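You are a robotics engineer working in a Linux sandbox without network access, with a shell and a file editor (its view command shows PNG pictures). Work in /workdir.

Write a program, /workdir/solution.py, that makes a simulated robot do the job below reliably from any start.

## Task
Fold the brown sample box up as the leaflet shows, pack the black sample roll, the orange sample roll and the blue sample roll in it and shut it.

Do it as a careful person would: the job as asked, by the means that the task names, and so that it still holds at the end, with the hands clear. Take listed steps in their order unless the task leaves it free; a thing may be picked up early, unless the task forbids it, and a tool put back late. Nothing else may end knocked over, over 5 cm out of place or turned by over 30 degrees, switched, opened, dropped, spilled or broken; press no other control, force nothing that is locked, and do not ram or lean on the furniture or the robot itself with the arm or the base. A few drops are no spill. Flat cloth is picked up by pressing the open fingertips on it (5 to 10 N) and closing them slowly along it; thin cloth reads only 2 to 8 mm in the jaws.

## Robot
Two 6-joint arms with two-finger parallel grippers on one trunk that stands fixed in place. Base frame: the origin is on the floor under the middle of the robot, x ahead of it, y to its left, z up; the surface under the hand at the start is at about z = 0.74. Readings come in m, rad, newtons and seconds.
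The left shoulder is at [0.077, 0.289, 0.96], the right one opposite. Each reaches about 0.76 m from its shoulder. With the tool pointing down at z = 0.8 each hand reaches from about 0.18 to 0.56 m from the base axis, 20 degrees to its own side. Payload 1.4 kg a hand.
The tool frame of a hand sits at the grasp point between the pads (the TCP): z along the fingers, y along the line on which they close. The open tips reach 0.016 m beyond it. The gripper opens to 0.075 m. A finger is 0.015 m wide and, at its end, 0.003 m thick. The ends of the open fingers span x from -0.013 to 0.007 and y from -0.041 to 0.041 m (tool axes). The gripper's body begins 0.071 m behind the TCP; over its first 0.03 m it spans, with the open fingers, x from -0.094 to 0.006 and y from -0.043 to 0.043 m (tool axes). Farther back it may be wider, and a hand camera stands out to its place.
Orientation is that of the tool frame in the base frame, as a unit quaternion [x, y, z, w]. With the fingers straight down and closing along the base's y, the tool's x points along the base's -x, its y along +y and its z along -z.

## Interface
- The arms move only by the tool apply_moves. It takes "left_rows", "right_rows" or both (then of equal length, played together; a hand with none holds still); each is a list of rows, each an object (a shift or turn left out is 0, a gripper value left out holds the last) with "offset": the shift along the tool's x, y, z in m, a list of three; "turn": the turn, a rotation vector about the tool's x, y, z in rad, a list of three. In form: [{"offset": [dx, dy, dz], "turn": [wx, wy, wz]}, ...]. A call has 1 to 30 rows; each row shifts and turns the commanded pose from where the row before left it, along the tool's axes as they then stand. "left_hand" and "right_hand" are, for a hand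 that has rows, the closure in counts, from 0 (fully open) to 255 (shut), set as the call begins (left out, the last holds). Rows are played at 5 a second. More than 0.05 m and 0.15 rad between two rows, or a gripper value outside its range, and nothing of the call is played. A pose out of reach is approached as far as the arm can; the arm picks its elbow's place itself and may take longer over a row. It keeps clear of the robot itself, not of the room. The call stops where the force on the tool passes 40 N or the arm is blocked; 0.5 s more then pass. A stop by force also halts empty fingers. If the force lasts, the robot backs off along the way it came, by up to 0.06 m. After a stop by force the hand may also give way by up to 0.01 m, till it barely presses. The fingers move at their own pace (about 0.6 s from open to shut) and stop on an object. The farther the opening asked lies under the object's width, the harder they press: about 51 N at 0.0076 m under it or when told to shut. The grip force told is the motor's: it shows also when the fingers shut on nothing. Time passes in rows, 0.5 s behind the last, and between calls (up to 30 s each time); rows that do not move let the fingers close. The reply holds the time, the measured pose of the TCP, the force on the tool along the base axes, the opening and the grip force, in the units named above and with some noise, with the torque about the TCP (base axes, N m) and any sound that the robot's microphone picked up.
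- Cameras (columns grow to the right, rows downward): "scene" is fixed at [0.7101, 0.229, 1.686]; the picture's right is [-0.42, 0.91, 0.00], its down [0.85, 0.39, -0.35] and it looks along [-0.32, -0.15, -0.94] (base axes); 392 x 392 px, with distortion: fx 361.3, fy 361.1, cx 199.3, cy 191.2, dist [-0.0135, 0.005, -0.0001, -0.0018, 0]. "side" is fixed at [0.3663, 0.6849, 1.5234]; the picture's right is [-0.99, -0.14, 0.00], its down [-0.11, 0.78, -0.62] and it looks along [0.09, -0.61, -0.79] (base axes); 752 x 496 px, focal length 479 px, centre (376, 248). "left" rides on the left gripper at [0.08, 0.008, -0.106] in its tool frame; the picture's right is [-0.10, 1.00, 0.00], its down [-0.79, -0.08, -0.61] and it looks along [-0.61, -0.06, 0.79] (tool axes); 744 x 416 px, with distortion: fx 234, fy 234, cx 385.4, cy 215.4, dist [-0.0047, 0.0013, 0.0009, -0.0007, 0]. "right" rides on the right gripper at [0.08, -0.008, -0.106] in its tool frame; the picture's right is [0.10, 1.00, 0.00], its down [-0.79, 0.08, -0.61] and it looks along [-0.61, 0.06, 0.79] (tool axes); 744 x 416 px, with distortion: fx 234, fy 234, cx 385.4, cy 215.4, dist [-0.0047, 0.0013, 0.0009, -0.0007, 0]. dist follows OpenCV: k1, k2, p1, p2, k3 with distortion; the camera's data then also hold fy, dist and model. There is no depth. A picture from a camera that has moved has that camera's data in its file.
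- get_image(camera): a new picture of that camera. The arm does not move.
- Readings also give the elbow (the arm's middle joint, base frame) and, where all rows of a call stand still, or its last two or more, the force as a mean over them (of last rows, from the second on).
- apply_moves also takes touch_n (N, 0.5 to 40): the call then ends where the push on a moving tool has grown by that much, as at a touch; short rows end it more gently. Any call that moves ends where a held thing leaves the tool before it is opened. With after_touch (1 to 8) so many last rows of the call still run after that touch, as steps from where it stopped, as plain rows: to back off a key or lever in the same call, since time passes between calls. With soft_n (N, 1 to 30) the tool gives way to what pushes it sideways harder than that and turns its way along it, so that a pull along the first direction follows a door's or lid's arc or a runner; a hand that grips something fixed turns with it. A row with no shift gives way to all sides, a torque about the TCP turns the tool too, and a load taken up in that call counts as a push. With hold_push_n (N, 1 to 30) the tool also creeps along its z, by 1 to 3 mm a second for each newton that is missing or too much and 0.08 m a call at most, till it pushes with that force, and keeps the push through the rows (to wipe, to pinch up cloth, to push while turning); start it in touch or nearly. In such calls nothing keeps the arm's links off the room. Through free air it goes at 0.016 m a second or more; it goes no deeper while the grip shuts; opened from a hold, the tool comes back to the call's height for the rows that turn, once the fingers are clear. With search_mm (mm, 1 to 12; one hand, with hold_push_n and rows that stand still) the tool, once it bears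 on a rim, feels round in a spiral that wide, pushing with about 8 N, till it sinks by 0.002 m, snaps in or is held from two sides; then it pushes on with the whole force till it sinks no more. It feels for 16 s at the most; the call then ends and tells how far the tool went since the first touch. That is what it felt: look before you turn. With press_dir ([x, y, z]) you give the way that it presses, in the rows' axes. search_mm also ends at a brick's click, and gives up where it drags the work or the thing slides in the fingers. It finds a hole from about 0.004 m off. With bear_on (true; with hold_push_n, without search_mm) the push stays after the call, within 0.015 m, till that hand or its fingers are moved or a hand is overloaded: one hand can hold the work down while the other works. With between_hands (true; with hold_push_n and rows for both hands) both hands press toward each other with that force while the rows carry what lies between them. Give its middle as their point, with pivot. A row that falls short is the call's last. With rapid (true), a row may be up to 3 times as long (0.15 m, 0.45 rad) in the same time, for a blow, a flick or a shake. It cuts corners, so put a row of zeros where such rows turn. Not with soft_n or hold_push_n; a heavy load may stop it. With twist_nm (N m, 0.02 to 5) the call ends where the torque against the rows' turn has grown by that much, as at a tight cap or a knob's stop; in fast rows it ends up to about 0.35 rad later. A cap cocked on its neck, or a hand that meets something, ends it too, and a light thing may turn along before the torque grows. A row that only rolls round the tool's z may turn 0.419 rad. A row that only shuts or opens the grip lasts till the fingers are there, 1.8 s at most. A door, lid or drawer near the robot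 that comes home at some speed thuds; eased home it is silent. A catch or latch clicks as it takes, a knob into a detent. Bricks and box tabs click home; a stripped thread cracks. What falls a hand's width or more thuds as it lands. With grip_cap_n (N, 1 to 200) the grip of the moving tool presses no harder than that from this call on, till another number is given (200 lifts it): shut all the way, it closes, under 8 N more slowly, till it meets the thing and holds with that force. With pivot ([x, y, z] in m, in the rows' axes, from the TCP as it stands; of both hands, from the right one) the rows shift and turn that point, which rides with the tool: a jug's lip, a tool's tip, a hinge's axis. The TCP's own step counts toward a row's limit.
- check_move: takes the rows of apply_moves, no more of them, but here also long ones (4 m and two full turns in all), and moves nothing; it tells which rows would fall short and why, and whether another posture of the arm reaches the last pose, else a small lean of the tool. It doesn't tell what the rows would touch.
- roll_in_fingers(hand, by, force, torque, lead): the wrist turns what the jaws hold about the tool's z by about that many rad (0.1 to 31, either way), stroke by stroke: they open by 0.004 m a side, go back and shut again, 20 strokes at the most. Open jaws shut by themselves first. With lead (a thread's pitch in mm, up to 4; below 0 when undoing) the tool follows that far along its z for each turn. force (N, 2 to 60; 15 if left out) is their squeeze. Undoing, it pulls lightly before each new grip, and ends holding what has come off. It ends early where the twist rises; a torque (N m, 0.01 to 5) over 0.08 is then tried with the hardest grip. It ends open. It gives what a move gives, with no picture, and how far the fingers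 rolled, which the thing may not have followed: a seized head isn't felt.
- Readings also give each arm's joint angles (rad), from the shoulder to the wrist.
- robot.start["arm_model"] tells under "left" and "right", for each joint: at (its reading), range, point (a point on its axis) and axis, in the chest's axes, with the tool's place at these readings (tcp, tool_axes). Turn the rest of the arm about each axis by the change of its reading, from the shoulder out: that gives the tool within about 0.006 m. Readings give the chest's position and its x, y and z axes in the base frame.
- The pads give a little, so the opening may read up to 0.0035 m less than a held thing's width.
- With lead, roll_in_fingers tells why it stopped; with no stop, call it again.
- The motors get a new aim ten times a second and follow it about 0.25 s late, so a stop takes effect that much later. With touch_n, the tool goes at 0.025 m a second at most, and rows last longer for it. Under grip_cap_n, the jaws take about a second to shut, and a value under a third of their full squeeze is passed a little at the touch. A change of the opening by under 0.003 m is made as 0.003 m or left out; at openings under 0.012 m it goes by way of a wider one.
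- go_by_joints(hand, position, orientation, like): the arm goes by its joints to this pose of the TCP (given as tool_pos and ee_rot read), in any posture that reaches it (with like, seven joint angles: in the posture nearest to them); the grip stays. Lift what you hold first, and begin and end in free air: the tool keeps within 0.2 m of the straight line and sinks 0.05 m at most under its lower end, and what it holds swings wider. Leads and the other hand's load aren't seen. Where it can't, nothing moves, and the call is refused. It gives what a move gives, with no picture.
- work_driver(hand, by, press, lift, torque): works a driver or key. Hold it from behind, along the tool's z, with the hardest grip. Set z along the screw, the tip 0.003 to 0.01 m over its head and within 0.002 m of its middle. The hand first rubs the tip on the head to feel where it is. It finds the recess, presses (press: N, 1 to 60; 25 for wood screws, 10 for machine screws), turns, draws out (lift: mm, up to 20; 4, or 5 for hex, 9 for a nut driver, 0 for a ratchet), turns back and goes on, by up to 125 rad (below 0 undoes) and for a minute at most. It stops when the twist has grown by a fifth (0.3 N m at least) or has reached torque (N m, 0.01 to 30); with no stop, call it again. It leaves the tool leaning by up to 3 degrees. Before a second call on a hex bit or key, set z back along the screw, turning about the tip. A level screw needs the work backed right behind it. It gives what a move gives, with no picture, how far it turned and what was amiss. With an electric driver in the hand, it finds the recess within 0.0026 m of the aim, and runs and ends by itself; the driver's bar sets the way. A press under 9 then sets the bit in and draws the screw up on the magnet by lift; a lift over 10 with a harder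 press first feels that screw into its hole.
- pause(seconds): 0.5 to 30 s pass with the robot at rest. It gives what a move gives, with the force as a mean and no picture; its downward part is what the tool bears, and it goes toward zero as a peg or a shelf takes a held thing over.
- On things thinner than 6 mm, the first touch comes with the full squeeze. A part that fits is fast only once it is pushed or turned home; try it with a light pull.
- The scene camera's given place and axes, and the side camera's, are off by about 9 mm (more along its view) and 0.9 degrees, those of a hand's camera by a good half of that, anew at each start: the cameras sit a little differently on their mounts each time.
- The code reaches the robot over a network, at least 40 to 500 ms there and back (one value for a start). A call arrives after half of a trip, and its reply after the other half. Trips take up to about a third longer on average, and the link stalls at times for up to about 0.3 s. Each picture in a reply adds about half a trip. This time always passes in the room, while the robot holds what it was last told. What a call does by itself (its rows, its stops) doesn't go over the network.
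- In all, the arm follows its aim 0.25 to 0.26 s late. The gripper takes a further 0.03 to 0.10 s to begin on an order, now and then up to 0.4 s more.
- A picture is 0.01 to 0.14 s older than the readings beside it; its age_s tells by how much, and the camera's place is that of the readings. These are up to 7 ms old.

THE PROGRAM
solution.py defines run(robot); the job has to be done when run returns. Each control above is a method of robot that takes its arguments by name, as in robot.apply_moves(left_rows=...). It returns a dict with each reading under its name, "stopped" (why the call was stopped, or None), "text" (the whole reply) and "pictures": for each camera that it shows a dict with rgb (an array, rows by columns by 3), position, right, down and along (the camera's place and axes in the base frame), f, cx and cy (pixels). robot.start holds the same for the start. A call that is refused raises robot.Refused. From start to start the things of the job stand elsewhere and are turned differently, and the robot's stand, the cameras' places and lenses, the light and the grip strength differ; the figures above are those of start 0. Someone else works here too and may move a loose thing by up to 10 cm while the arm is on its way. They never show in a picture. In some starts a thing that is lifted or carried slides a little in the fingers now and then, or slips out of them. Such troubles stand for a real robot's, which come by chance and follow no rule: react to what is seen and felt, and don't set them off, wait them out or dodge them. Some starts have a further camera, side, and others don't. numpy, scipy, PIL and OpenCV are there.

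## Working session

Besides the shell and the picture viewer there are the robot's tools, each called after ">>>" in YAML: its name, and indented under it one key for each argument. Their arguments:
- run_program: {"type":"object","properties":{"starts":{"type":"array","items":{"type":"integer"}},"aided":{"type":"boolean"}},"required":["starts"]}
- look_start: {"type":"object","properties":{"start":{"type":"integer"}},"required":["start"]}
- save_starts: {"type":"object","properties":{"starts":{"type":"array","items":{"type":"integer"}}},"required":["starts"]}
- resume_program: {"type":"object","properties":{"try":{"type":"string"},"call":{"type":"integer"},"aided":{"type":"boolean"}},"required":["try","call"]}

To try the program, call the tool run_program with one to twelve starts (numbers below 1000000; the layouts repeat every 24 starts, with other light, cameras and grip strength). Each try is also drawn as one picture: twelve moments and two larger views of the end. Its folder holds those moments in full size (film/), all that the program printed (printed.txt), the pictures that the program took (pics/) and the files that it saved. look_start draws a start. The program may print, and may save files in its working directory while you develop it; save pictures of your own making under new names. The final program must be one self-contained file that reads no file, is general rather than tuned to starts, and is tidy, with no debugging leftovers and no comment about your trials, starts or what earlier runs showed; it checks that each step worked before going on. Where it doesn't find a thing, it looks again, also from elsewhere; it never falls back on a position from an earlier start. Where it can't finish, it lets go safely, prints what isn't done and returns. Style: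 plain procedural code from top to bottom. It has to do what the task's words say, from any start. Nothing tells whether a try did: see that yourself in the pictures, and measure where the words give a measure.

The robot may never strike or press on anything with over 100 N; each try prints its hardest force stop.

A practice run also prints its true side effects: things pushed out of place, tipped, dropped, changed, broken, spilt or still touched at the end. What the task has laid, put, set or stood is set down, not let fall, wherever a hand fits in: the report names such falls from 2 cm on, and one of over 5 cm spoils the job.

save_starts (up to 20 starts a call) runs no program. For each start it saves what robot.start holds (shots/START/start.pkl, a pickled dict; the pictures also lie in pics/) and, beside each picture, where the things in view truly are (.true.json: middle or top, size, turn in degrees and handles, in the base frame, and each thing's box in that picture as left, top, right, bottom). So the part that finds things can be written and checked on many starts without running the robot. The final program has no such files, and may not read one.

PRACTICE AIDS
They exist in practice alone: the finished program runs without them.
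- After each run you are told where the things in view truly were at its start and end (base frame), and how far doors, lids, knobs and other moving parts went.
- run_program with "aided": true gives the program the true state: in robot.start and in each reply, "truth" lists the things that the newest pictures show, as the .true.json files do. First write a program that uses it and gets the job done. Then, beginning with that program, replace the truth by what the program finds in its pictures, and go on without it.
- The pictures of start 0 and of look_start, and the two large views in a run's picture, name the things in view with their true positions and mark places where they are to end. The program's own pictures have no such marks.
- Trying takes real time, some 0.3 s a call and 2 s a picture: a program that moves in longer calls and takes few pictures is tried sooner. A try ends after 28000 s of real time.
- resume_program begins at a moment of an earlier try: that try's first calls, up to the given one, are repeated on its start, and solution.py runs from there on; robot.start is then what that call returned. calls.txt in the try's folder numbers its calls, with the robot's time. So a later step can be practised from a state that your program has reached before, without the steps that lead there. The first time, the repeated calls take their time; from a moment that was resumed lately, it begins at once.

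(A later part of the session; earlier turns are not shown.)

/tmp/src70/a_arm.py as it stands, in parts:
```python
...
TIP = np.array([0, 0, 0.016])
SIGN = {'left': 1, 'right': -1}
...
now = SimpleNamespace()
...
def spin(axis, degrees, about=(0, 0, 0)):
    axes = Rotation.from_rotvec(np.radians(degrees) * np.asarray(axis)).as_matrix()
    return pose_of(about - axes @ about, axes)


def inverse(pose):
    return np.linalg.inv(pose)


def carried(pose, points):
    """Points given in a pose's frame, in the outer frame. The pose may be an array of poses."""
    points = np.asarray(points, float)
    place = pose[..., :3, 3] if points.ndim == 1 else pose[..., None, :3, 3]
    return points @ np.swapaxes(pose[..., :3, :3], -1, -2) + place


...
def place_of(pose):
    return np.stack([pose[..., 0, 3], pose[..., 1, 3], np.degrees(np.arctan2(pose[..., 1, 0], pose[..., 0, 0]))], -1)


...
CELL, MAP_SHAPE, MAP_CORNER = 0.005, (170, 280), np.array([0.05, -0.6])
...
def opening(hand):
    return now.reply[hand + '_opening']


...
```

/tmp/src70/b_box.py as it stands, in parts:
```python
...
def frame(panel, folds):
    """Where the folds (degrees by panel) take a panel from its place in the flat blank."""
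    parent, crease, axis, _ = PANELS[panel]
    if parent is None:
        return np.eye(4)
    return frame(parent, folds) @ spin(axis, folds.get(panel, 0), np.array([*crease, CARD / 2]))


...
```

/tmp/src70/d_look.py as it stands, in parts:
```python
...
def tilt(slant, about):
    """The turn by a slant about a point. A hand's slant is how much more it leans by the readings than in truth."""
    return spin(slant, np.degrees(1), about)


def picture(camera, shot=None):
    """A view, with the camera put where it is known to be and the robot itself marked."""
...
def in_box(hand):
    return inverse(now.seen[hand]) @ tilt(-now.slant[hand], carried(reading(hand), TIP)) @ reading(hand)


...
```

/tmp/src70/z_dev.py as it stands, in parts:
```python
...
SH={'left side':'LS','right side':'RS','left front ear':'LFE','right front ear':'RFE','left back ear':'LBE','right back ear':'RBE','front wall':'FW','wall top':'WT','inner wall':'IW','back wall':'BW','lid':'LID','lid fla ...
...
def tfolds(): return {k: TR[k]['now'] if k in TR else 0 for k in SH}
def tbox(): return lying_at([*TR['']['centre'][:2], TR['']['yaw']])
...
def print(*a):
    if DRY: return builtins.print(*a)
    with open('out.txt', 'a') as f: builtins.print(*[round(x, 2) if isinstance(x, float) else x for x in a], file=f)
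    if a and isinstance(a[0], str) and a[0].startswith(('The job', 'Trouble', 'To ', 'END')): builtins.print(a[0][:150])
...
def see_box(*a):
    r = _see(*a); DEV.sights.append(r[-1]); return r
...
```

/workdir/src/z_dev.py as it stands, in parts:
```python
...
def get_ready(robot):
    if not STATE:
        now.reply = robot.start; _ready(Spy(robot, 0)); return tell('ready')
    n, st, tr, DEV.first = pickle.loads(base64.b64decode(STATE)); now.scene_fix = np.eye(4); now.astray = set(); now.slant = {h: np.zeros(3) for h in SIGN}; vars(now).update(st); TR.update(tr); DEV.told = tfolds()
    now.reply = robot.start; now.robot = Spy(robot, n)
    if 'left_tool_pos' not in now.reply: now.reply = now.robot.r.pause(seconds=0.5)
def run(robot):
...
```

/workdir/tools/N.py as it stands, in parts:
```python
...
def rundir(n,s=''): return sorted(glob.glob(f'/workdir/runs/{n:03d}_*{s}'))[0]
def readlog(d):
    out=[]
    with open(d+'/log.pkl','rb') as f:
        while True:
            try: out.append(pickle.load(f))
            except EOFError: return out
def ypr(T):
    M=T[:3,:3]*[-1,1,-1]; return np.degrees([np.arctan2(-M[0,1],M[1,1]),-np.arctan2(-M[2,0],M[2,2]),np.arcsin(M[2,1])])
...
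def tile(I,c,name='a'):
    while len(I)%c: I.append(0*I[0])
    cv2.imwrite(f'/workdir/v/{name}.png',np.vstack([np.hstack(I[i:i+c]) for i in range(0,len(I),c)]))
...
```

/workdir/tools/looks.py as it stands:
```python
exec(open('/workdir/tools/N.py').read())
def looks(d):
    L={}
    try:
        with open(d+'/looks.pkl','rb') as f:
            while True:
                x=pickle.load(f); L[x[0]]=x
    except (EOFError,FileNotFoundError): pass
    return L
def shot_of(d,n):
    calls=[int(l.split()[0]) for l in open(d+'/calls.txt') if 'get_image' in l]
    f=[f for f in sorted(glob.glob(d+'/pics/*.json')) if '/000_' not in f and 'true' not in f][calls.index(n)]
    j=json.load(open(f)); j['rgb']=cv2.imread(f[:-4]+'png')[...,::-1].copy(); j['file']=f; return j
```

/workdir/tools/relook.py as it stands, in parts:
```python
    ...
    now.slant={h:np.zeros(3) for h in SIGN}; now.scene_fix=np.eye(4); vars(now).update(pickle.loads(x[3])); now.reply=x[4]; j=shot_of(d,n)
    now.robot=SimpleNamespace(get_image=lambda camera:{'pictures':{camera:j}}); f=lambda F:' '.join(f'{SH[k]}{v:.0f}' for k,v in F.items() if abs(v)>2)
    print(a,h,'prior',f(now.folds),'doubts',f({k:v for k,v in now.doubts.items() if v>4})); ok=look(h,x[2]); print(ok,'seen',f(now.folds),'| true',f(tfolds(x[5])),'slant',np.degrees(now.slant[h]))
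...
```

```bash
cd /workdir; for s in 4 6 18 22 0 12 13 17; do echo "--- $s"; grep "== 15" runs/070_start$s/out.txt | sed 's/.*FW/FW/' | cut -c1-100; sed -n '/== 15/,$p' runs/070_start$s/out.txt | tail -n +2 | grep -v "^END" | sed 's/LS.*IW[0-9/]*//' | cut -c1-130; done
```

```text
--- 4
FW89 WT80 IW99 BW44/42 LID10 FL82 LW89 RW85 box[389,27,4] e[-1,2,1]
600 t1191  push_lid BW91/44 LID58/11 box[390,20,4] e[-2,12,3] tip[-3,-21,102] w0.0 F[3,-1,2]
609 t1200  lower_lid BW91/85 LID74/63 box[390,20,4] e[-2,2,1] tip[-1,-29,73] w0.0 F[0,1,1]
614 t1205  lower_lid BW90/85 LID85/63 FL100/82 box[391,21,4] e[-3,1,1] tip[0,-32,54] w0.0 F[1,1,5]
615 t1207  tuck_flap BW90/85 LID85/63 FL93/82 box[391,21,4] e[-3,1,1] tip[0,-32,54] w0.0 F[1,2,3]
621 t1213  lower_lid BW91/85 LID92/63 FL89/82 box[393,17,4] e[-5,5,1] tip[1,-38,41] w0.0 F[-3,4,9]
625 t1256  leave_lid LID90/63 FL88/82 box[393,17,4] e[-5,5,1]
632 t1269  overlook BW86/88 FL88/83 box[393,17,4] e[1,-1,2] tip[-4,35,124] w75.0 F[-7,4,-1]
632 t1269 == 16 shut the lid a0 cpu69:  BW86/88 LID90 FL88 LW89/92 RW87 box[393,17,4] e[1,-1,2]
--- 6
FW89 WT81/78 IW98/100 BW47/44 LID14 FL81 LW88 RW87 box[419,53,11] e[1,2,0]
604 t1140  push_lid BW90/45 LID62/15 box[419,48,12] e[-2,5,-2] tip[-2,-20,94] w0.0 F[-4,4,1]
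614 t1149  lower_lid LID72/63 box[419,48,12] e[1,0,-1] tip[-1,-27,73] w0.0 F[-3,3,2]
624 t1157  lower_lid LID74/63 FL87/81 box[420,48,12] e[0,0,-1] tip[-1,-29,70] w0.0 F[-4,6,10]
625 t1158  tuck_flap LID76/63 FL83/81 box[425,36,11] e[-5,12,0] tip[1,-39,70] w0.0 F[-2,4,6]
631 t1163  lower_lid LID74/63 FL86/81 box[430,27,10] e[-10,21,1] tip[6,-51,69] w0.0 F[-3,9,12]
632 t1169  leave_lid BW52/88 LID44/63 box[430,27,10] e[-10,21,1]
639 t1182  overlook FL82 box[430,27,10] e[-2,4,-2] tip[-60,76,234] w75.0 F[2,-3,1]
To shut the lid did not work at once.
651 t1199  push_lid BW86/50 LID69/45 box[430,27,10] e[-3,-1,-2] tip[-4,-22,96] w0.0 F[-1,3,1]
661 t1208  lower_lid LID76/68 box[430,27,10] e[2,0,-1] tip[-2,-29,73] w0.0 F[0,2,2]
666 t1213  lower_lid BW90/86 LID85/68 FL97/80 box[430,30,10] e[2,-3,-1] tip[0,-31,56] w0.0 F[0,0,3]
667 t1214  tuck_flap LID85/68 FL92/80 box[430,30,10] e[2,-3,-1] tip[0,-31,56] w0.0 F[1,1,2]
669 t1216  lower_lid BW92/86 LID92/68 FL89/80 box[430,30,10] e[2,-3,-1] tip[0,-33,38] w0.0 F[-1,2,3]
674 t1259  leave_lid LID92/68 FL88/80 box[430,30,10] e[2,-3,-1]
681 t1273  overlook FL88/80 box[430,30,10] e[0,5,-2] tip[-26,7,126] w74.7 F[-4,4,-2]
681 t1273 == 16 shut the lid a1 cpu72:  BW90/88 LID92 FL88 LW88 RW87 box[430,30,10] e[0,5,-2]
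--- 18
FW89 WT79 IW99 BW45 LID12 FL82/84 LW87 RW86 box[423,19,9] e[1,11,0]
608 t1204  push_lid BW91/47 LID64/11 box[423,16,9] e[-10,8,-2] tip[1,-22,95] w0.0 F[1,0,2]
618 t1214  lower_lid LID77/67 box[423,16,9] e[-3,6,3] tip[2,-27,73] w0.0 F[0,0,1]
624 t1220  lower_lid LID87/67 FL92/82 box[423,18,10] e[-3,4,2] tip[2,-29,55] w0.0 F[-2,2,3]
625 t1222  tuck_flap LID88/67 FL92/82 box[423,18,10] e[-3,4,2] tip[2,-29,55] w0.0 F[1,1,2]
631 t1228  lower_lid LID92/67 FL89/82 box[443,-9,7] e[-23,31,5] tip[18,-57,46] w0.0 F[-2,3,9]
636 t1272  leave_lid LID92/67 FL89/82 box[443,-9,7] e[-23,31,5]
643 t1286  overlook FL89/82 box[443,-9,7] e[-4,-6,-2] tip[-18,68,125] w75.1 F[-3,1,-1]
To shut the lid did not work at once.
655 t1306  push_lid FL89/102 box[443,-9,7] e[2,-3,-2] tip[-1,-19,95] w0.0 F[-2,2,1]
665 t1317  lower_lid FL89/70 box[443,-9,7] e[-1,5,1] tip[-1,-26,73] w0.0 F[0,0,1]
670 t1322  lower_lid FL89/70 box[443,-9,7] e[-1,5,1] tip[0,-29,56] w0.0 F[3,-4,-1]
671 t1324  tuck_flap FL89/70 box[443,-9,7] e[-1,5,1] tip[-1,-29,55] w0.0 F[0,0,1]
673 t1326  lower_lid FL89/70 box[443,-9,7] e[-1,5,1] tip[0,-32,39] w0.0 F[-1,3,1]
678 t1370  leave_lid FL88/70 box[443,-9,7] e[-1,5,1]
685 t1384  overlook FL88/70 box[443,-9,7] e[-2,-5,-2] tip[-25,26,125] w75.1 F[0,0,0]
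685 t1384 == 16 shut the lid a1 cpu67:  BW90 LID92/90 FL88 LW87 RW87 box[443,-9,7] e[-2,-5,-2]
--- 22
FW89 WT80/78 IW98 BW46/44 LID13 FL81 LW88 RW87?/91 box[445,8,6] e[0,24,3]
687 t1259  push_lid BW91/46 LID60/13 box[445,7,6] e[-9,8,3] tip[-4,-21,99] w0.0 F[0,1,1]
695 t1266  lower_lid LID73/63 box[445,7,6] e[-1,7,2] tip[-3,-29,74] w0.0 F[-1,2,2]
703 t1273  lower_lid LID86/63 FL103/81 box[448,7,7] e[-4,7,1] tip[0,-34,52] w0.0 F[-4,6,5]
704 t1275  tuck_flap LID87/63 FL91/81 box[448,7,7] e[-4,7,1] tip[0,-34,51] w0.0 F[1,1,2]
705 t1276  lower_lid LID92/63 FL89/81 box[448,7,7] e[-4,7,1] tip[0,-35,39] w0.0 F[0,1,3]
710 t1319  leave_lid BW86 LID91/63 FL87/81 box[448,6,7] e[-4,8,1]
717 t1332  overlook FL87/81 box[448,6,7] e[1,-1,1] tip[-5,35,128] w74.9 F[-2,1,1]
717 t1332 == 16 shut the lid a0 cpu74:  BW86 LID91 FL87 LW88/90 RW87/89 box[448,6,7] e[1,-1,1]
--- 0
FW89 WT82/78 IW97/100 BW45 LID13 FL81 LW90 RW86/88 box[390,18,5] e[-1,10,0]
691 t1336  push_lid BW90/46 LID59/14 box[391,15,5] e[-3,7,2] tip[0,-20,98] w0.0 F[1,0,2]
701 t1347  lower_lid BW90/85 LID72/65 box[391,15,5] e[0,6,1] tip[1,-26,72] w0.0 F[2,1,1]
709 t1354  lower_lid BW92/85 LID74/65 FL86/83 box[393,15,6] e[-2,6,0] tip[2,-29,67] w0.0 F[-3,6,11]
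710 t1356  tuck_flap BW90/85 LID78/65 box[394,12,6] e[-3,9,0] tip[4,-33,60] w0.0 F[0,2,6]
716 t1361  lower_lid BW91/85 LID78/65 box[405,-2,3] e[-14,23,3] tip[12,-49,60] w0.0 F[-3,8,12]
717 t1367  leave_lid BW52/85 LID46/65 box[404,-2,3] e[-13,23,3]
724 t1379  overlook FL82 box[404,-2,3] e[2,6,1] tip[-65,78,230] w75.0 F[3,-4,2]
To shut the lid did not work at once.
738 t1398  push_lid BW83/52 LID71/46 box[404,-2,3] e[-1,1,0] tip[-2,-21,96] w0.0 F[2,-3,1]
747 t1407  lower_lid BW88/86 LID78/68 box[404,-2,3] e[-2,6,0] tip[-1,-29,74] w0.0 F[0,0,1]
755 t1414  lower_lid LID85/68 FL103/83 box[407,-1,4] e[-5,5,-1] tip[3,-34,55] w0.0 F[-2,2,3]
756 t1416  tuck_flap LID88/68 FL89/83 box[407,-3,4] e[-5,7,-1] tip[2,-34,55] w0.0 F[0,0,1]
758 t1418  lower_lid LID93/68 box[407,-3,4] e[-5,7,-1] tip[2,-36,39] w0.0 F[-1,1,3]
763 t1462  leave_lid LID93/68 box[407,-3,4] e[-5,7,-1]
770 t1474  overlook LID93/88 box[407,-3,4] e[0,2,0] tip[0,31,123] w75.0 F[5,-3,0]
To shut the lid did not work at once.
783 t1494  push_lid FL87/55 box[407,-3,4] e[4,2,0] tip[-1,-20,94] w0.0 F[-7,4,0]
793 t1504  lower_lid FL87/56 box[407,-3,4] e[2,6,-1] tip[0,-27,72] w0.0 F[-1,0,0]
800 t1511  lower_lid FL87/56 box[407,-3,4] e[2,6,-1] tip[-1,-29,54] w0.0 F[0,0,1]
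801 t1513  tuck_flap FL87/56 box[407,-3,4] e[2,6,-1] tip[-1,-29,54] w0.0 F[0,0,1]
803 t1514  lower_lid FL87/56 box[407,-3,4] e[2,6,-1] tip[-1,-33,37] w0.0 F[-1,2,1]
807 t1556  leave_lid FL87/56 box[407,-3,4] e[2,6,-1]
814 t1571  overlook FL87/57 box[407,-3,4] e[1,3,0] tip[-50,1,124] w75.0 F[-1,2,-1]
814 t1571 == 16 shut the lid a2 cpu81:  BW89/91 LID93/90 FL87 LW90/92 RW87 box[407,-3,4] e[1,3,0]
--- 12
FW89 WT81/78 IW97/100 BW45 LID10 FL79 LW87 RW89? box[402,51,5] e[2,8,0]
636 t1219  push_lid BW91/46 LID57/11 box[403,48,3] e[20,12,6] tip[-4,-15,104] w0.0 F[-1,2,2]
647 t1229  lower_lid LID75/61 box[403,48,3] e[-1,7,0] tip[0,-25,74] w0.0 F[3,-1,2]
655 t1236  lower_lid LID90/61 FL89/78 box[402,52,2] e[0,3,1] tip[1,-28,53] w0.0 F[-2,2,1]
656 t1238  tuck_flap LID90/61 FL88/78 box[401,54,2] e[1,1,1] tip[1,-28,53] w0.0 F[0,1,2]
662 t1243  lower_lid LID92/61 FL89/78 box[413,41,1] e[-11,14,2] tip[10,-45,44] w0.0 F[-2,3,7]
667 t1287  leave_lid LID92/61 FL87/78 box[413,41,1] e[-11,14,2]
674 t1300  overlook FL87/78 box[413,41,1] e[0,-3,3] tip[-9,51,125] w74.5 F[1,0,1]
674 t1300 == 16 shut the lid a0 cpu73:  BW88 LID92/89 FL87 LW87/91 RW89 box[413,41,1] e[0,-3,3]
--- 13
FW89 WT80/78 IW99 BW46 LID9 FL82/80 LW88 RW87?/89 box[413,60,10] e[5,-2,1]
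634 t1408  push_lid BW90/47 LID59/8 box[414,54,10] e[-12,9,-1] tip[0,-22,101] w0.0 F[2,0,2]
644 t1421  lower_lid LID74/59 box[414,54,10] e[-2,0,2] tip[1,-28,73] w0.0 F[1,1,2]
651 t1429  lower_lid LID83/59 FL105/80 box[416,54,11] e[-4,0,1] tip[3,-32,57] w0.0 F[-2,3,3]
652 t1432  tuck_flap LID84/59 FL93/80 box[416,54,11] e[-4,0,1] tip[2,-32,57] w0.0 F[0,1,2]
658 t1438  lower_lid LID92/59 FL89/80 box[420,50,10] e[-8,4,2] tip[5,-38,40] w0.0 F[-2,3,8]
662 t1482  leave_lid LID90/59 FL88/80 box[420,50,10] e[-8,4,2]
669 t1496  overlook BW86 FL88/80 box[420,50,10] e[-2,1,-1] tip[-7,32,125] w75.0 F[-1,1,0]
669 t1496 == 16 shut the lid a0 cpu69:  BW86 LID90 FL88 LW88/91 RW87 box[420,50,10] e[-2,1,-1]
--- 17
FW89 WT80/79 IW99/100 BW45/44 LID12 FL78/80 LW88 RW86/88 box[408,2,10] e[0,2,0]
628 t1280  push_lid BW91/46 LID58/14 box[410,-4,9] e[15,15,4] tip[-1,-21,101] w0.0 F[0,1,2]
637 t1290  lower_lid LID73/60 box[410,-4,9] e[-2,0,1] tip[0,-28,73] w0.0 F[0,0,1]
646 t1300  lower_lid LID87/60 FL112/78 box[415,-8,9] e[-7,4,1] tip[4,-36,52] w0.0 F[0,2,6]
647 t1301  tuck_flap LID88/60 FL90/78 box[415,-8,9] e[-7,4,1] tip[4,-36,52] w0.0 F[0,1,4]
648 t1302  lower_lid LID93/60 FL87/78 box[415,-8,9] e[-7,4,1] tip[3,-37,39] w0.0 F[1,2,5]
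653 t1347  leave_lid LID93/60 FL87/78 box[415,-8,9] e[-7,4,1]
660 t1361  overlook FL87/78 box[415,-8,9] e[-2,-3,5] tip[0,36,121] w75.0 F[-2,2,0]
660 t1361 == 16 shut the lid a0 cpu69:  BW89 LID93/89 FL87 LW88/92 RW87 box[415,-8,9] e[-2,-3,5]
```

```bash
cd /workdir; cat > /tmp/t1.py <<'E'
exec(open('/workdir/tools/looks.py').read())
for s in (1,15,19,4,6,18,22,0,12,13,17):
    d=f'/workdir/runs/070_start{s}'; L=looks(d)
    for n,x in L.items():
        st=pickle.loads(x[3])
        if st['box'][2,2]<0.99 and x[2] and st['folds']['back wall']<15:
            h=x[1]; vars(now).update(st); now.reply=x[4]; j=shot_of(d,n); v=picture(h,j); out=[]
            for bw in (-3,-8,-13):
                p,f,_,q=see_box(v,now.seen[h]@spin(X,-1.5,np.array([0,-.088,0])),{**now.folds,'back wall':bw,'lid':-1},now.doubts)
                fl=carried(inverse(now.seen[h])@p@frame('lid flap',f),(0,.3,0))
                out.append(f"q{q:.2f} BW{f['back wall']:.0f} L{f['lid']:.0f} F{f['lid flap']:.0f} {np.round(fl*1000).astype(int).tolist()}")
            print(s,n,'old q%.2f'%max(x[10]),'tilt',x[5]['']['tilt'],' | '.join(out))
E
python3 /tmp/t1.py
```

```text
1 447 old q0.24 tilt 23 q0.43 BW-4 L8 F-0 [4, 314, -31] | q0.41 BW-7 L9 F-0 [4, 313, -31] | q0.41 BW-9 L11 F-0 [4, 313, -31]
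1 472 old q0.26 tilt 23 q0.80 BW-0 L-2 F-1 [1, 315, -28] | q0.80 BW-2 L0 F-1 [1, 315, -28] | q0.80 BW-3 L1 F-1 [1, 316, -27]
1 498 old q0.53 tilt 23 q0.77 BW-0 L-3 F-1 [6, 317, -22] | q0.77 BW-2 L-1 F-1 [5, 318, -21] | q0.76 BW-4 L2 F-1 [5, 319, -21]
15 456 old q0.21 tilt 23 q0.17 BW-3 L-1 F-1 [0, 309, -36] | q0.15 BW-6 L2 F-1 [0, 309, -36] | q0.14 BW-11 L1 F-1 [2, 304, -38]
15 482 old q0.23 tilt 23 q0.67 BW-2 L0 F-0 [6, 293, -43] | q0.67 BW-3 L2 F-1 [7, 294, -43] | q0.12 BW-9 L2 F-1 [1, 307, -32]
15 508 old q0.22 tilt 23 q0.66 BW-2 L0 F-0 [5, 291, -41] | q0.67 BW-3 L2 F-0 [5, 292, -41] | q0.66 BW-5 L4 F-0 [6, 292, -41]
19 366 old q0.43 tilt 24 q0.40 BW-3 L5 F-0 [6, 293, -10] | q0.36 BW-6 L4 F-1 [-17, 284, -18] | q0.22 BW-9 L4 F-1 [-13, 290, -35]
19 391 old q0.76 tilt 24 q0.75 BW-2 L0 F-0 [-6, 285, -7] | q0.45 BW-4 L1 F-0 [-8, 286, -16] | q0.44 BW-6 L3 F-0 [-7, 285, -17]
4 356 old q0.77 tilt 23 q0.76 BW-1 L-1 F-1 [5, 290, -24] | q0.76 BW-3 L0 F-1 [5, 290, -24] | q0.75 BW-4 L1 F-1 [5, 289, -24]
6 365 old q0.80 tilt 23 q0.80 BW-2 L-0 F0 [-1, 297, -20] | q0.80 BW-2 L0 F0 [-1, 297, -20] | q0.80 BW-4 L1 F0 [-1, 297, -20]
18 365 old q0.80 tilt 24 q0.79 BW-0 L-3 F-1 [-2, 288, -12] | q0.78 BW-2 L-1 F-1 [-2, 288, -12] | q0.78 BW-3 L0 F-1 [-2, 288, -12]
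22 379 old q0.74 tilt 25 q0.75 BW-1 L-2 F1 [13, 293, 5] | q0.78 BW-3 L-0 F1 [20, 289, 4] | q0.77 BW-4 L0 F1 [19, 287, 4]
0 436 old q0.77 tilt 25 q0.76 BW-2 L-1 F0 [2, 291, -2] | q0.76 BW-4 L1 F0 [3, 290, -2] | q0.75 BW-5 L2 F-0 [5, 289, -2]
12 373 old q0.76 tilt 24 q0.75 BW1 L-1 F-0 [2, 300, 0] | q0.75 BW-1 L0 F0 [2, 300, 0] | q0.71 BW-3 L2 F-0 [9, 299, -1]
13 369 old q0.79 tilt 23 q0.79 BW-1 L-1 F1 [7, 297, -19] | q0.79 BW-2 L0 F0 [7, 297, -19] | q0.78 BW-4 L2 F0 [7, 297, -19]
17 388 old q0.78 tilt 22 q0.77 BW0 L1 F-0 [10, 299, -8] | q0.77 BW-1 L2 F-0 [10, 299, -8] | q0.77 BW-2 L4 F-0 [11, 298, -8]
```

```bash
cd /workdir; cat > tools/lg2.py <<'E'
exec(open('/workdir/tools/looks.py').read())
now.inside=now.apart=np.ones(MAP_SHAPE)
W=sys.argv[4].split(',') if len(sys.argv)>4 else SH.values()
d=rundir(int(sys.argv[1].split(":")[0]),"start"+sys.argv[1].split(":")[1]); L=looks(d)
i=lambda v:str(np.round(v).astype(int).tolist()).replace(' ','')
now.seen={}; now.slant={}; B0={}
for n,name,r,c,TR in readlog(d):
    if n in L and L[n][7]: h=L[n][1]; now.seen[h]=L[n][9]; now.slant[h]=L[n][11][h]; B0[h]=tbox(TR)
    if int(sys.argv[2])<=n<=int(sys.argv[3]):
        if n in L: print(n,'look',L[n][1],L[n][7],'q%.2f'%max(L[n][10]),' '.join(f'{SH[k]}{v:.0f}' for k,v in L[n][8].items() if SH[k] in W))
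        if 'left_tool_pos' not in r: continue
        now.reply=r; B=tbox(TR); s=''
        for h in SIGN:
            if len(sys.argv)>5 and h!=sys.argv[5]: continue
            M=inverse(B)@B0[h]; T=M@in_box(h); C=M@inverse(now.seen[h])@tilt(-now.slant[h],carried(c[h],TIP))@c[h]
            s+=f" {h[0].upper()}{i(carried(T,TIP)*1000)} c{i((carried(C,TIP)-carried(T,TIP))*1000)} F{i(B[:3,:3].T@r[h+'_contact_force'])}"+(f" {i(ypr(T))} w{opening(h)*1000:.0f}" if len(sys.argv)>5 else '')
        print(n,s,'B',i(place_of(B)*[1000,1000,1]),' '.join(f'{SH[k]}{v:.0f}' for k,v in tfolds(TR).items() if abs(v)>2 and SH[k] in W),(r['stopped'] or '')[:12])
E
for a in "70:6 606 626" "70:0 695 711" "70:19 660 678" "70:4 604 616"; do echo $a; python3 tools/lg2.py $a BW,LID,FL; done
```

```text
70:6 606 626
606  L[-2,-15,95] c[0,0,-5] F[-1,2,1] R[-3,-91,44] c[2,-3,5] F[1,0,-1] B [419,48,12] BW90 LID62 FL81 
607  L[-2,-15,95] c[0,0,-5] F[-1,1,1] R[0,-95,48] c[1,-2,6] F[2,0,-1] B [419,48,12] BW90 LID62 FL81 
608  L[-2,-15,95] c[0,0,-5] F[-1,2,1] R[-1,-95,48] c[2,-1,6] F[-7,0,1] B [419,48,12] BW90 LID62 FL81 
609 look right True q0.91 BW88 LID63 FL81
610  L[-2,-16,95] c[0,0,-5] F[-1,2,1] R[-1,-98,49] c[2,-2,5] F[4,0,1] B [419,48,12] BW90 LID62 FL81 
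611  L[-2,-16,95] c[0,0,-5] F[-1,2,1] R[1,-99,52] c[1,-2,2] F[-2,1,0] B [419,48,12] BW90 LID62 FL81 
612  L[-2,-19,86] c[0,1,-7] F[-1,1,2] R[1,-99,52] c[1,-2,2] F[-2,1,0] B [419,48,12] BW90 LID66 FL81 
613  L[-1,-21,77] c[-1,2,-7] F[-1,1,2] R[1,-99,52] c[1,-2,2] F[-2,0,0] B [419,48,12] BW90 LID71 FL81 
614  L[0,-22,73] c[-2,2,-8] F[-3,3,2] R[1,-99,52] c[1,-2,2] F[-1,0,1] B [419,48,12] BW90 LID72 FL81 
615  L[-1,-22,74] c[-1,2,-8] F[0,0,2] R[0,-76,50] c[1,2,1] F[2,-1,-1] B [419,48,12] BW90 LID72 FL87 
616  L[-1,-23,74] c[-1,2,-8] F[0,0,1] R[0,-74,48] c[0,3,2] F[2,-2,0] B [419,49,12] BW91 LID73 FL90 
617  L[-1,-23,73] c[-1,2,-8] F[0,0,1] R[0,-74,48] c[0,4,3] F[1,-1,1] B [419,49,12] BW91 LID73 FL90 
618  L[-1,-23,73] c[-1,2,-8] F[1,0,2] R[0,-73,48] c[0,4,4] F[1,-1,-1] B [419,49,12] BW91 LID73 FL91 
619  L[-2,-23,71] c[-2,1,-15] F[-2,2,5] R[0,-75,45] c[-1,7,6] F[1,-1,-2] B [420,48,12] BW90 LID74 FL87 
620  L[-2,-23,70] c[-2,0,-24] F[-4,7,11] R[0,-75,45] c[-1,8,7] F[0,-2,0] B [420,48,12] BW90 LID74 FL87 
621  L[-2,-23,70] c[-2,-2,-26] F[-1,7,13] R[0,-75,45] c[-1,8,7] F[0,-2,1] B [420,48,12] BW90 LID74 FL87 
622  L[-2,-23,70] c[-1,-3,-24] F[-3,7,11] R[0,-75,45] c[-1,8,7] F[0,-2,0] B [420,48,12] BW90 LID74 FL87 
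623  L[-2,-23,70] c[-1,-3,-24] F[-3,6,11] R[0,-75,45] c[-1,8,7] F[0,-2,0] B [420,48,12] BW90 LID74 FL87 
624  L[-2,-24,70] c[0,-4,-23] F[-3,6,10] R[0,-75,45] c[-1,8,7] F[1,-2,0] B [420,48,12] BW90 LID74 FL87 
625  L[-1,-21,70] c[-3,7,-23] F[-2,4,6] R[0,-80,46] c[-2,-6,3] F[2,1,1] B [425,36,11] BW89 LID76 FL83 
626  L[0,-22,69] c[-4,8,-30] F[-3,5,11] R[2,-80,46] c[-3,-4,3] F[2,0,0] B [426,34,10] BW89 LID76 FL83 
70:0 695 711
695  L[-1,-17,97] c[-3,2,-7] F[-1,1,1] R[0,-97,50] c[2,1,4] F[3,0,-3] B [391,15,5] BW90 LID60 FL81 
696 look right True q0.82 BW85 LID65 FL83
697  L[-1,-17,97] c[-3,2,-7] F[0,1,0] R[1,-98,50] c[1,0,3] F[-3,0,1] B [391,15,5] BW90 LID60 FL81 
698  L[-1,-17,97] c[-3,2,-7] F[0,2,1] R[0,-98,50] c[1,-1,2] F[-1,0,0] B [391,15,5] BW90 LID60 FL81 
699  L[-1,-19,88] c[-4,3,-8] F[1,1,2] R[0,-98,51] c[1,-1,2] F[-2,0,0] B [391,15,5] BW90 LID64 FL81 
700  L[-1,-22,78] c[-4,4,-8] F[-2,4,2] R[0,-98,51] c[1,-1,2] F[-1,0,0] B [391,15,5] BW90 LID69 FL81 
701  L[0,-23,72] c[-4,3,-7] F[2,1,1] R[0,-98,51] c[1,-1,2] F[0,1,0] B [391,15,5] BW90 LID72 FL81 
702  L[0,-23,72] c[-4,3,-7] F[-1,1,2] R[0,-76,51] c[1,3,-1] F[-3,-1,0] B [391,15,5] BW90 LID72 FL87 
703  L[0,-24,72] c[-4,3,-7] F[1,1,1] R[0,-73,49] c[2,4,0] F[-2,-1,1] B [391,16,5] BW92 LID72 FL92 
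704  L[-1,-25,70] c[-5,3,-15] F[2,-1,4] R[-2,-76,47] c[1,6,2] F[-2,-1,-1] B [392,16,6] BW92 LID73 FL88 
705  L[-1,-25,67] c[-6,2,-22] F[-1,4,9] R[-1,-77,45] c[0,9,4] F[-1,-2,-2] B [392,15,6] BW90 LID74 FL86 
706  L[-2,-25,67] c[-6,1,-29] F[-2,7,12] R[-1,-77,45] c[-1,9,4] F[-1,-2,0] B [393,15,6] BW90 LID74 FL86 
707  L[-1,-26,67] c[-4,-1,-28] F[-3,7,12] R[-1,-78,45] c[-1,9,4] F[-2,-3,0] B [393,15,6] BW92 LID74 FL86 
708  L[-1,-26,67] c[-2,-3,-26] F[-1,5,12] R[-1,-78,45] c[-1,9,4] F[-2,-2,0] B [393,15,6] BW92 LID74 FL86 
709  L[-1,-26,67] c[-2,-3,-25] F[-3,6,11] R[-1,-78,45] c[-1,9,4] F[-2,-3,0] B [393,15,6] BW92 LID74 FL86 
710  L[0,-27,60] c[-3,1,-18] F[0,2,6] R[-3,-95,45] c[-2,-1,4] F[2,2,-1] B [394,12,6] BW90 LID78 FL84 
711  L[0,-27,59] c[-9,8,-27] F[-2,5,10] R[-4,-86,45] c[-2,-1,4] F[2,0,-1] B [401,3,3] BW91 LID78 FL84 
70:19 660 678
660  L[-1,-16,92] c[2,2,-8] F[0,1,2] R[4,-93,50] c[3,0,1] F[7,0,-2] B [415,-7,10] BW90 LID66 FL83 
661  L[-2,-14,92] c[2,2,-8] F[0,0,1] R[2,-93,49] c[3,0,1] F[-2,0,0] B [416,-9,11] BW90 LID66 FL83 
662 look right True q0.90 BW89 LID68 FL84
663  L[-2,-14,92] c[2,2,-8] F[0,1,2] R[1,-99,49] c[2,0,1] F[3,0,-2] B [416,-9,11] BW90 LID66 FL83 
664  L[-3,-15,83] c[1,3,-10] F[1,0,3] R[-3,-97,49] c[2,-1,1] F[2,-1,0] B [418,-10,12] BW91 LID70 FL83 
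665  L[-2,-17,75] c[-1,2,-11] F[-2,1,2] R[-3,-97,49] c[2,-1,1] F[1,0,-1] B [418,-10,12] BW91 LID75 FL83 
666  L[-2,-17,75] c[0,2,-11] F[1,0,2] R[-3,-76,47] c[3,5,3] F[-6,-1,0] B [418,-10,12] BW90 LID75 FL95 
667  L[-2,-17,75] c[0,2,-11] F[0,1,4] R[-3,-74,47] c[3,9,5] F[1,-2,-1] B [418,-10,12] BW90 LID75 FL98 
668  L[-2,-17,75] c[0,2,-11] F[-1,1,4] R[-3,-72,47] c[3,10,7] F[1,-1,-2] B [418,-10,12] BW90 LID75 FL101 
669  L[-2,-17,75] c[0,2,-11] F[-1,1,4] R[-4,-72,47] c[3,12,9] F[-6,0,-2] B [418,-10,12] BW90 LID75 FL103 
670  L[-2,-17,75] c[0,2,-11] F[-1,1,4] R[-3,-71,47] c[4,12,11] F[-2,-2,-3] B [418,-10,12] BW90 LID75 FL104 
671  L[-2,-17,74] c[0,1,-21] F[-3,4,7] R[-3,-71,47] c[4,12,11] F[-2,-3,-3] B [418,-10,12] BW91 LID75 FL104 
672  L[-2,-20,68] c[-1,1,-22] F[-3,5,6] R[-3,-71,47] c[4,12,11] F[-1,-1,-2] B [418,-10,12] BW91 LID78 FL111 
673  L[-2,-20,68] c[-1,-1,-29] F[-2,5,8] R[-3,-71,47] c[3,12,11] F[-2,-1,-1] B [418,-10,12] BW91 LID78 FL112 
674  L[-2,-20,68] c[-1,-2,-28] F[-5,7,10] R[-3,-71,47] c[3,12,11] F[-2,-1,-1] B [418,-10,12] BW91 LID78 FL112 
675  L[-2,-20,68] c[-1,-2,-28] F[-3,6,10] R[-4,-70,47] c[3,12,11] F[-2,-1,-1] B [419,-11,12] BW90 LID78 FL113 
676  L[-2,-20,67] c[-2,0,-30] F[-6,8,9] R[-4,-66,47] c[3,12,11] F[-2,-1,-1] B [422,-14,10] BW90 LID78 FL120 
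677  L[-2,-20,68] c[-3,0,-30] F[-1,4,8] R[-6,-97,47] c[2,3,2] F[1,0,0] B [422,-14,10] BW90 LID78 FL91 
678  L[-3,-21,67] c[-4,7,-32] F[-2,4,7] R[-8,-89,47] c[2,3,2] F[2,0,0] B [426,-21,10] BW91 LID78 FL91 
70:4 604 616
604 look right True q0.92 BW85 LID63 FL82
605  L[-3,-13,102] c[1,1,-6] F[0,1,1] R[1,-99,51] c[1,-1,0] F[1,-1,-1] B [390,20,4] BW91 LID58 FL82 
606  L[-3,-13,102] c[1,1,-6] F[0,1,2] R[-1,-99,50] c[2,0,0] F[0,1,1] B [390,20,4] BW91 LID58 FL82 
607  L[-3,-17,93] c[0,3,-7] F[0,0,1] R[-1,-99,50] c[2,0,0] F[1,0,-1] B [390,20,4] BW91 LID63 FL82 
608  L[-3,-21,83] c[0,5,-7] F[0,1,2] R[-1,-100,50] c[2,0,0] F[1,0,0] B [390,20,4] BW91 LID69 FL82 
609  L[-2,-22,73] c[-1,4,-7] F[0,1,1] R[-1,-100,50] c[2,0,0] F[1,1,-1] B [390,20,4] BW91 LID74 FL82 
610  L[-2,-22,73] c[-1,4,-7] F[0,1,2] R[0,-77,50] c[2,5,-2] F[-1,-1,0] B [390,20,4] BW91 LID74 FL93 
611  L[-2,-22,73] c[-1,4,-7] F[1,1,0] R[0,-73,49] c[2,6,-1] F[-4,-1,2] B [390,20,4] BW91 LID74 FL101 
612  L[-2,-23,70] c[-1,3,-14] F[0,1,4] R[1,-73,47] c[1,7,0] F[-5,-3,0] B [390,20,4] BW91 LID76 FL102 
613  L[-1,-26,57] c[-2,4,-11] F[0,1,3] R[1,-76,46] c[0,9,1] F[-2,-1,-1] B [390,21,4] BW91 LID83 FL102 
614  L[-2,-26,54] c[-2,3,-11] F[1,1,5] R[1,-77,46] c[0,9,2] F[-1,-2,0] B [391,21,4] BW90 LID85 FL100 
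615  L[-2,-26,54] c[-2,3,-11] F[1,2,3] R[-1,-99,49] c[0,-1,0] F[2,0,-1] B [391,21,4] BW90 LID85 FL93 
616  L[-2,-27,42] c[-2,2,-9] F[0,2,3] R[-1,-99,49] c[0,-1,0] F[1,0,0] B [391,21,4] BW90 LID92 FL89 
```

```bash
cd /workdir; cat > /tmp/t2.py <<'E'
exec(open('/workdir/tools/looks.py').read())
d='/workdir/runs/070_start19'
I=[shot_of(d,n)['rgb'][...,::-1] for n in (640,662,691)]+[shot_of(d,max(k for k in looks(d) if k<714))['rgb'][...,::-1]]
tile(I,2)
for n,name,r,c,TR in readlog(d):
    if n in (657,665,672,676,725):
        print(n,{k:(np.round(carried(inverse(tbox(TR)),TR[k]['centre'])*1000).tolist(),TR[k].get('tilt')) for k in TR if 'roll' in k},{SH[k]:round(v) for k,v in tfolds(TR).items()},TR['']['tilt'])
E
python3 /tmp/t2.py
```

```text
657 {'black sample roll': ([-18.0, 35.0, 15.0], 0), 'orange sample roll': ([25.0, -26.0, 15.0], 0), 'blue sample roll': ([-45.0, -33.0, 15.0], 0), 'wide webbing roll': ([325.0, -314.0, 20.0], 0)} {'LS': 90, 'RS': 89, 'LFE': 90, 'RFE': 90, 'LBE': 90, 'RBE': 90, 'FW': 89, 'WT': 81, 'IW': 98, 'BW': 90, 'LID': 66, 'FL': 83, 'LW': 90, 'RW': 86} 0
665 {'black sample roll': ([-17.0, 35.0, 15.0], 0), 'orange sample roll': ([25.0, -26.0, 15.0], 0), 'blue sample roll': ([-55.0, -21.0, 15.0], 0), 'wide webbing roll': ([312.0, -322.0, 20.0], 0)} {'LS': 90, 'RS': 89, 'LFE': 90, 'RFE': 90, 'LBE': 90, 'RBE': 90, 'FW': 89, 'WT': 81, 'IW': 98, 'BW': 91, 'LID': 75, 'FL': 83, 'LW': 90, 'RW': 86} 0
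672 {'black sample roll': ([-17.0, 35.0, 15.0], 0), 'orange sample roll': ([26.0, -26.0, 15.0], 0), 'blue sample roll': ([-54.0, -21.0, 16.0], 0), 'wide webbing roll': ([312.0, -322.0, 20.0], 0)} {'LS': 90, 'RS': 89, 'LFE': 90, 'RFE': 90, 'LBE': 90, 'RBE': 90, 'FW': 89, 'WT': 81, 'IW': 98, 'BW': 91, 'LID': 78, 'FL': 111, 'LW': 89, 'RW': 86} 0
676 {'black sample roll': ([-18.0, 36.0, 15.0], 0), 'orange sample roll': ([26.0, -25.0, 15.0], 0), 'blue sample roll': ([-53.0, -21.0, 16.0], 0), 'wide webbing roll': ([320.0, -306.0, 20.0], 0)} {'LS': 90, 'RS': 89, 'LFE': 90, 'RFE': 90, 'LBE': 90, 'RBE': 90, 'FW': 89, 'WT': 81, 'IW': 98, 'BW': 90, 'LID': 78, 'FL': 120, 'LW': 87, 'RW': 86} 0
725 {'black sample roll': ([-18.0, 36.0, 15.0], 0), 'orange sample roll': ([27.0, -25.0, 15.0], 0), 'blue sample roll': ([-52.0, -23.0, 15.0], 0), 'wide webbing roll': ([329.0, -259.0, 20.0], 0)} {'LS': 90, 'RS': 89, 'LFE': 90, 'RFE': 90, 'LBE': 90, 'RBE': 90, 'FW': 89, 'WT': 81, 'IW': 98, 'BW': 90, 'LID': 80, 'FL': 114, 'LW': 87, 'RW': 86} 0
```

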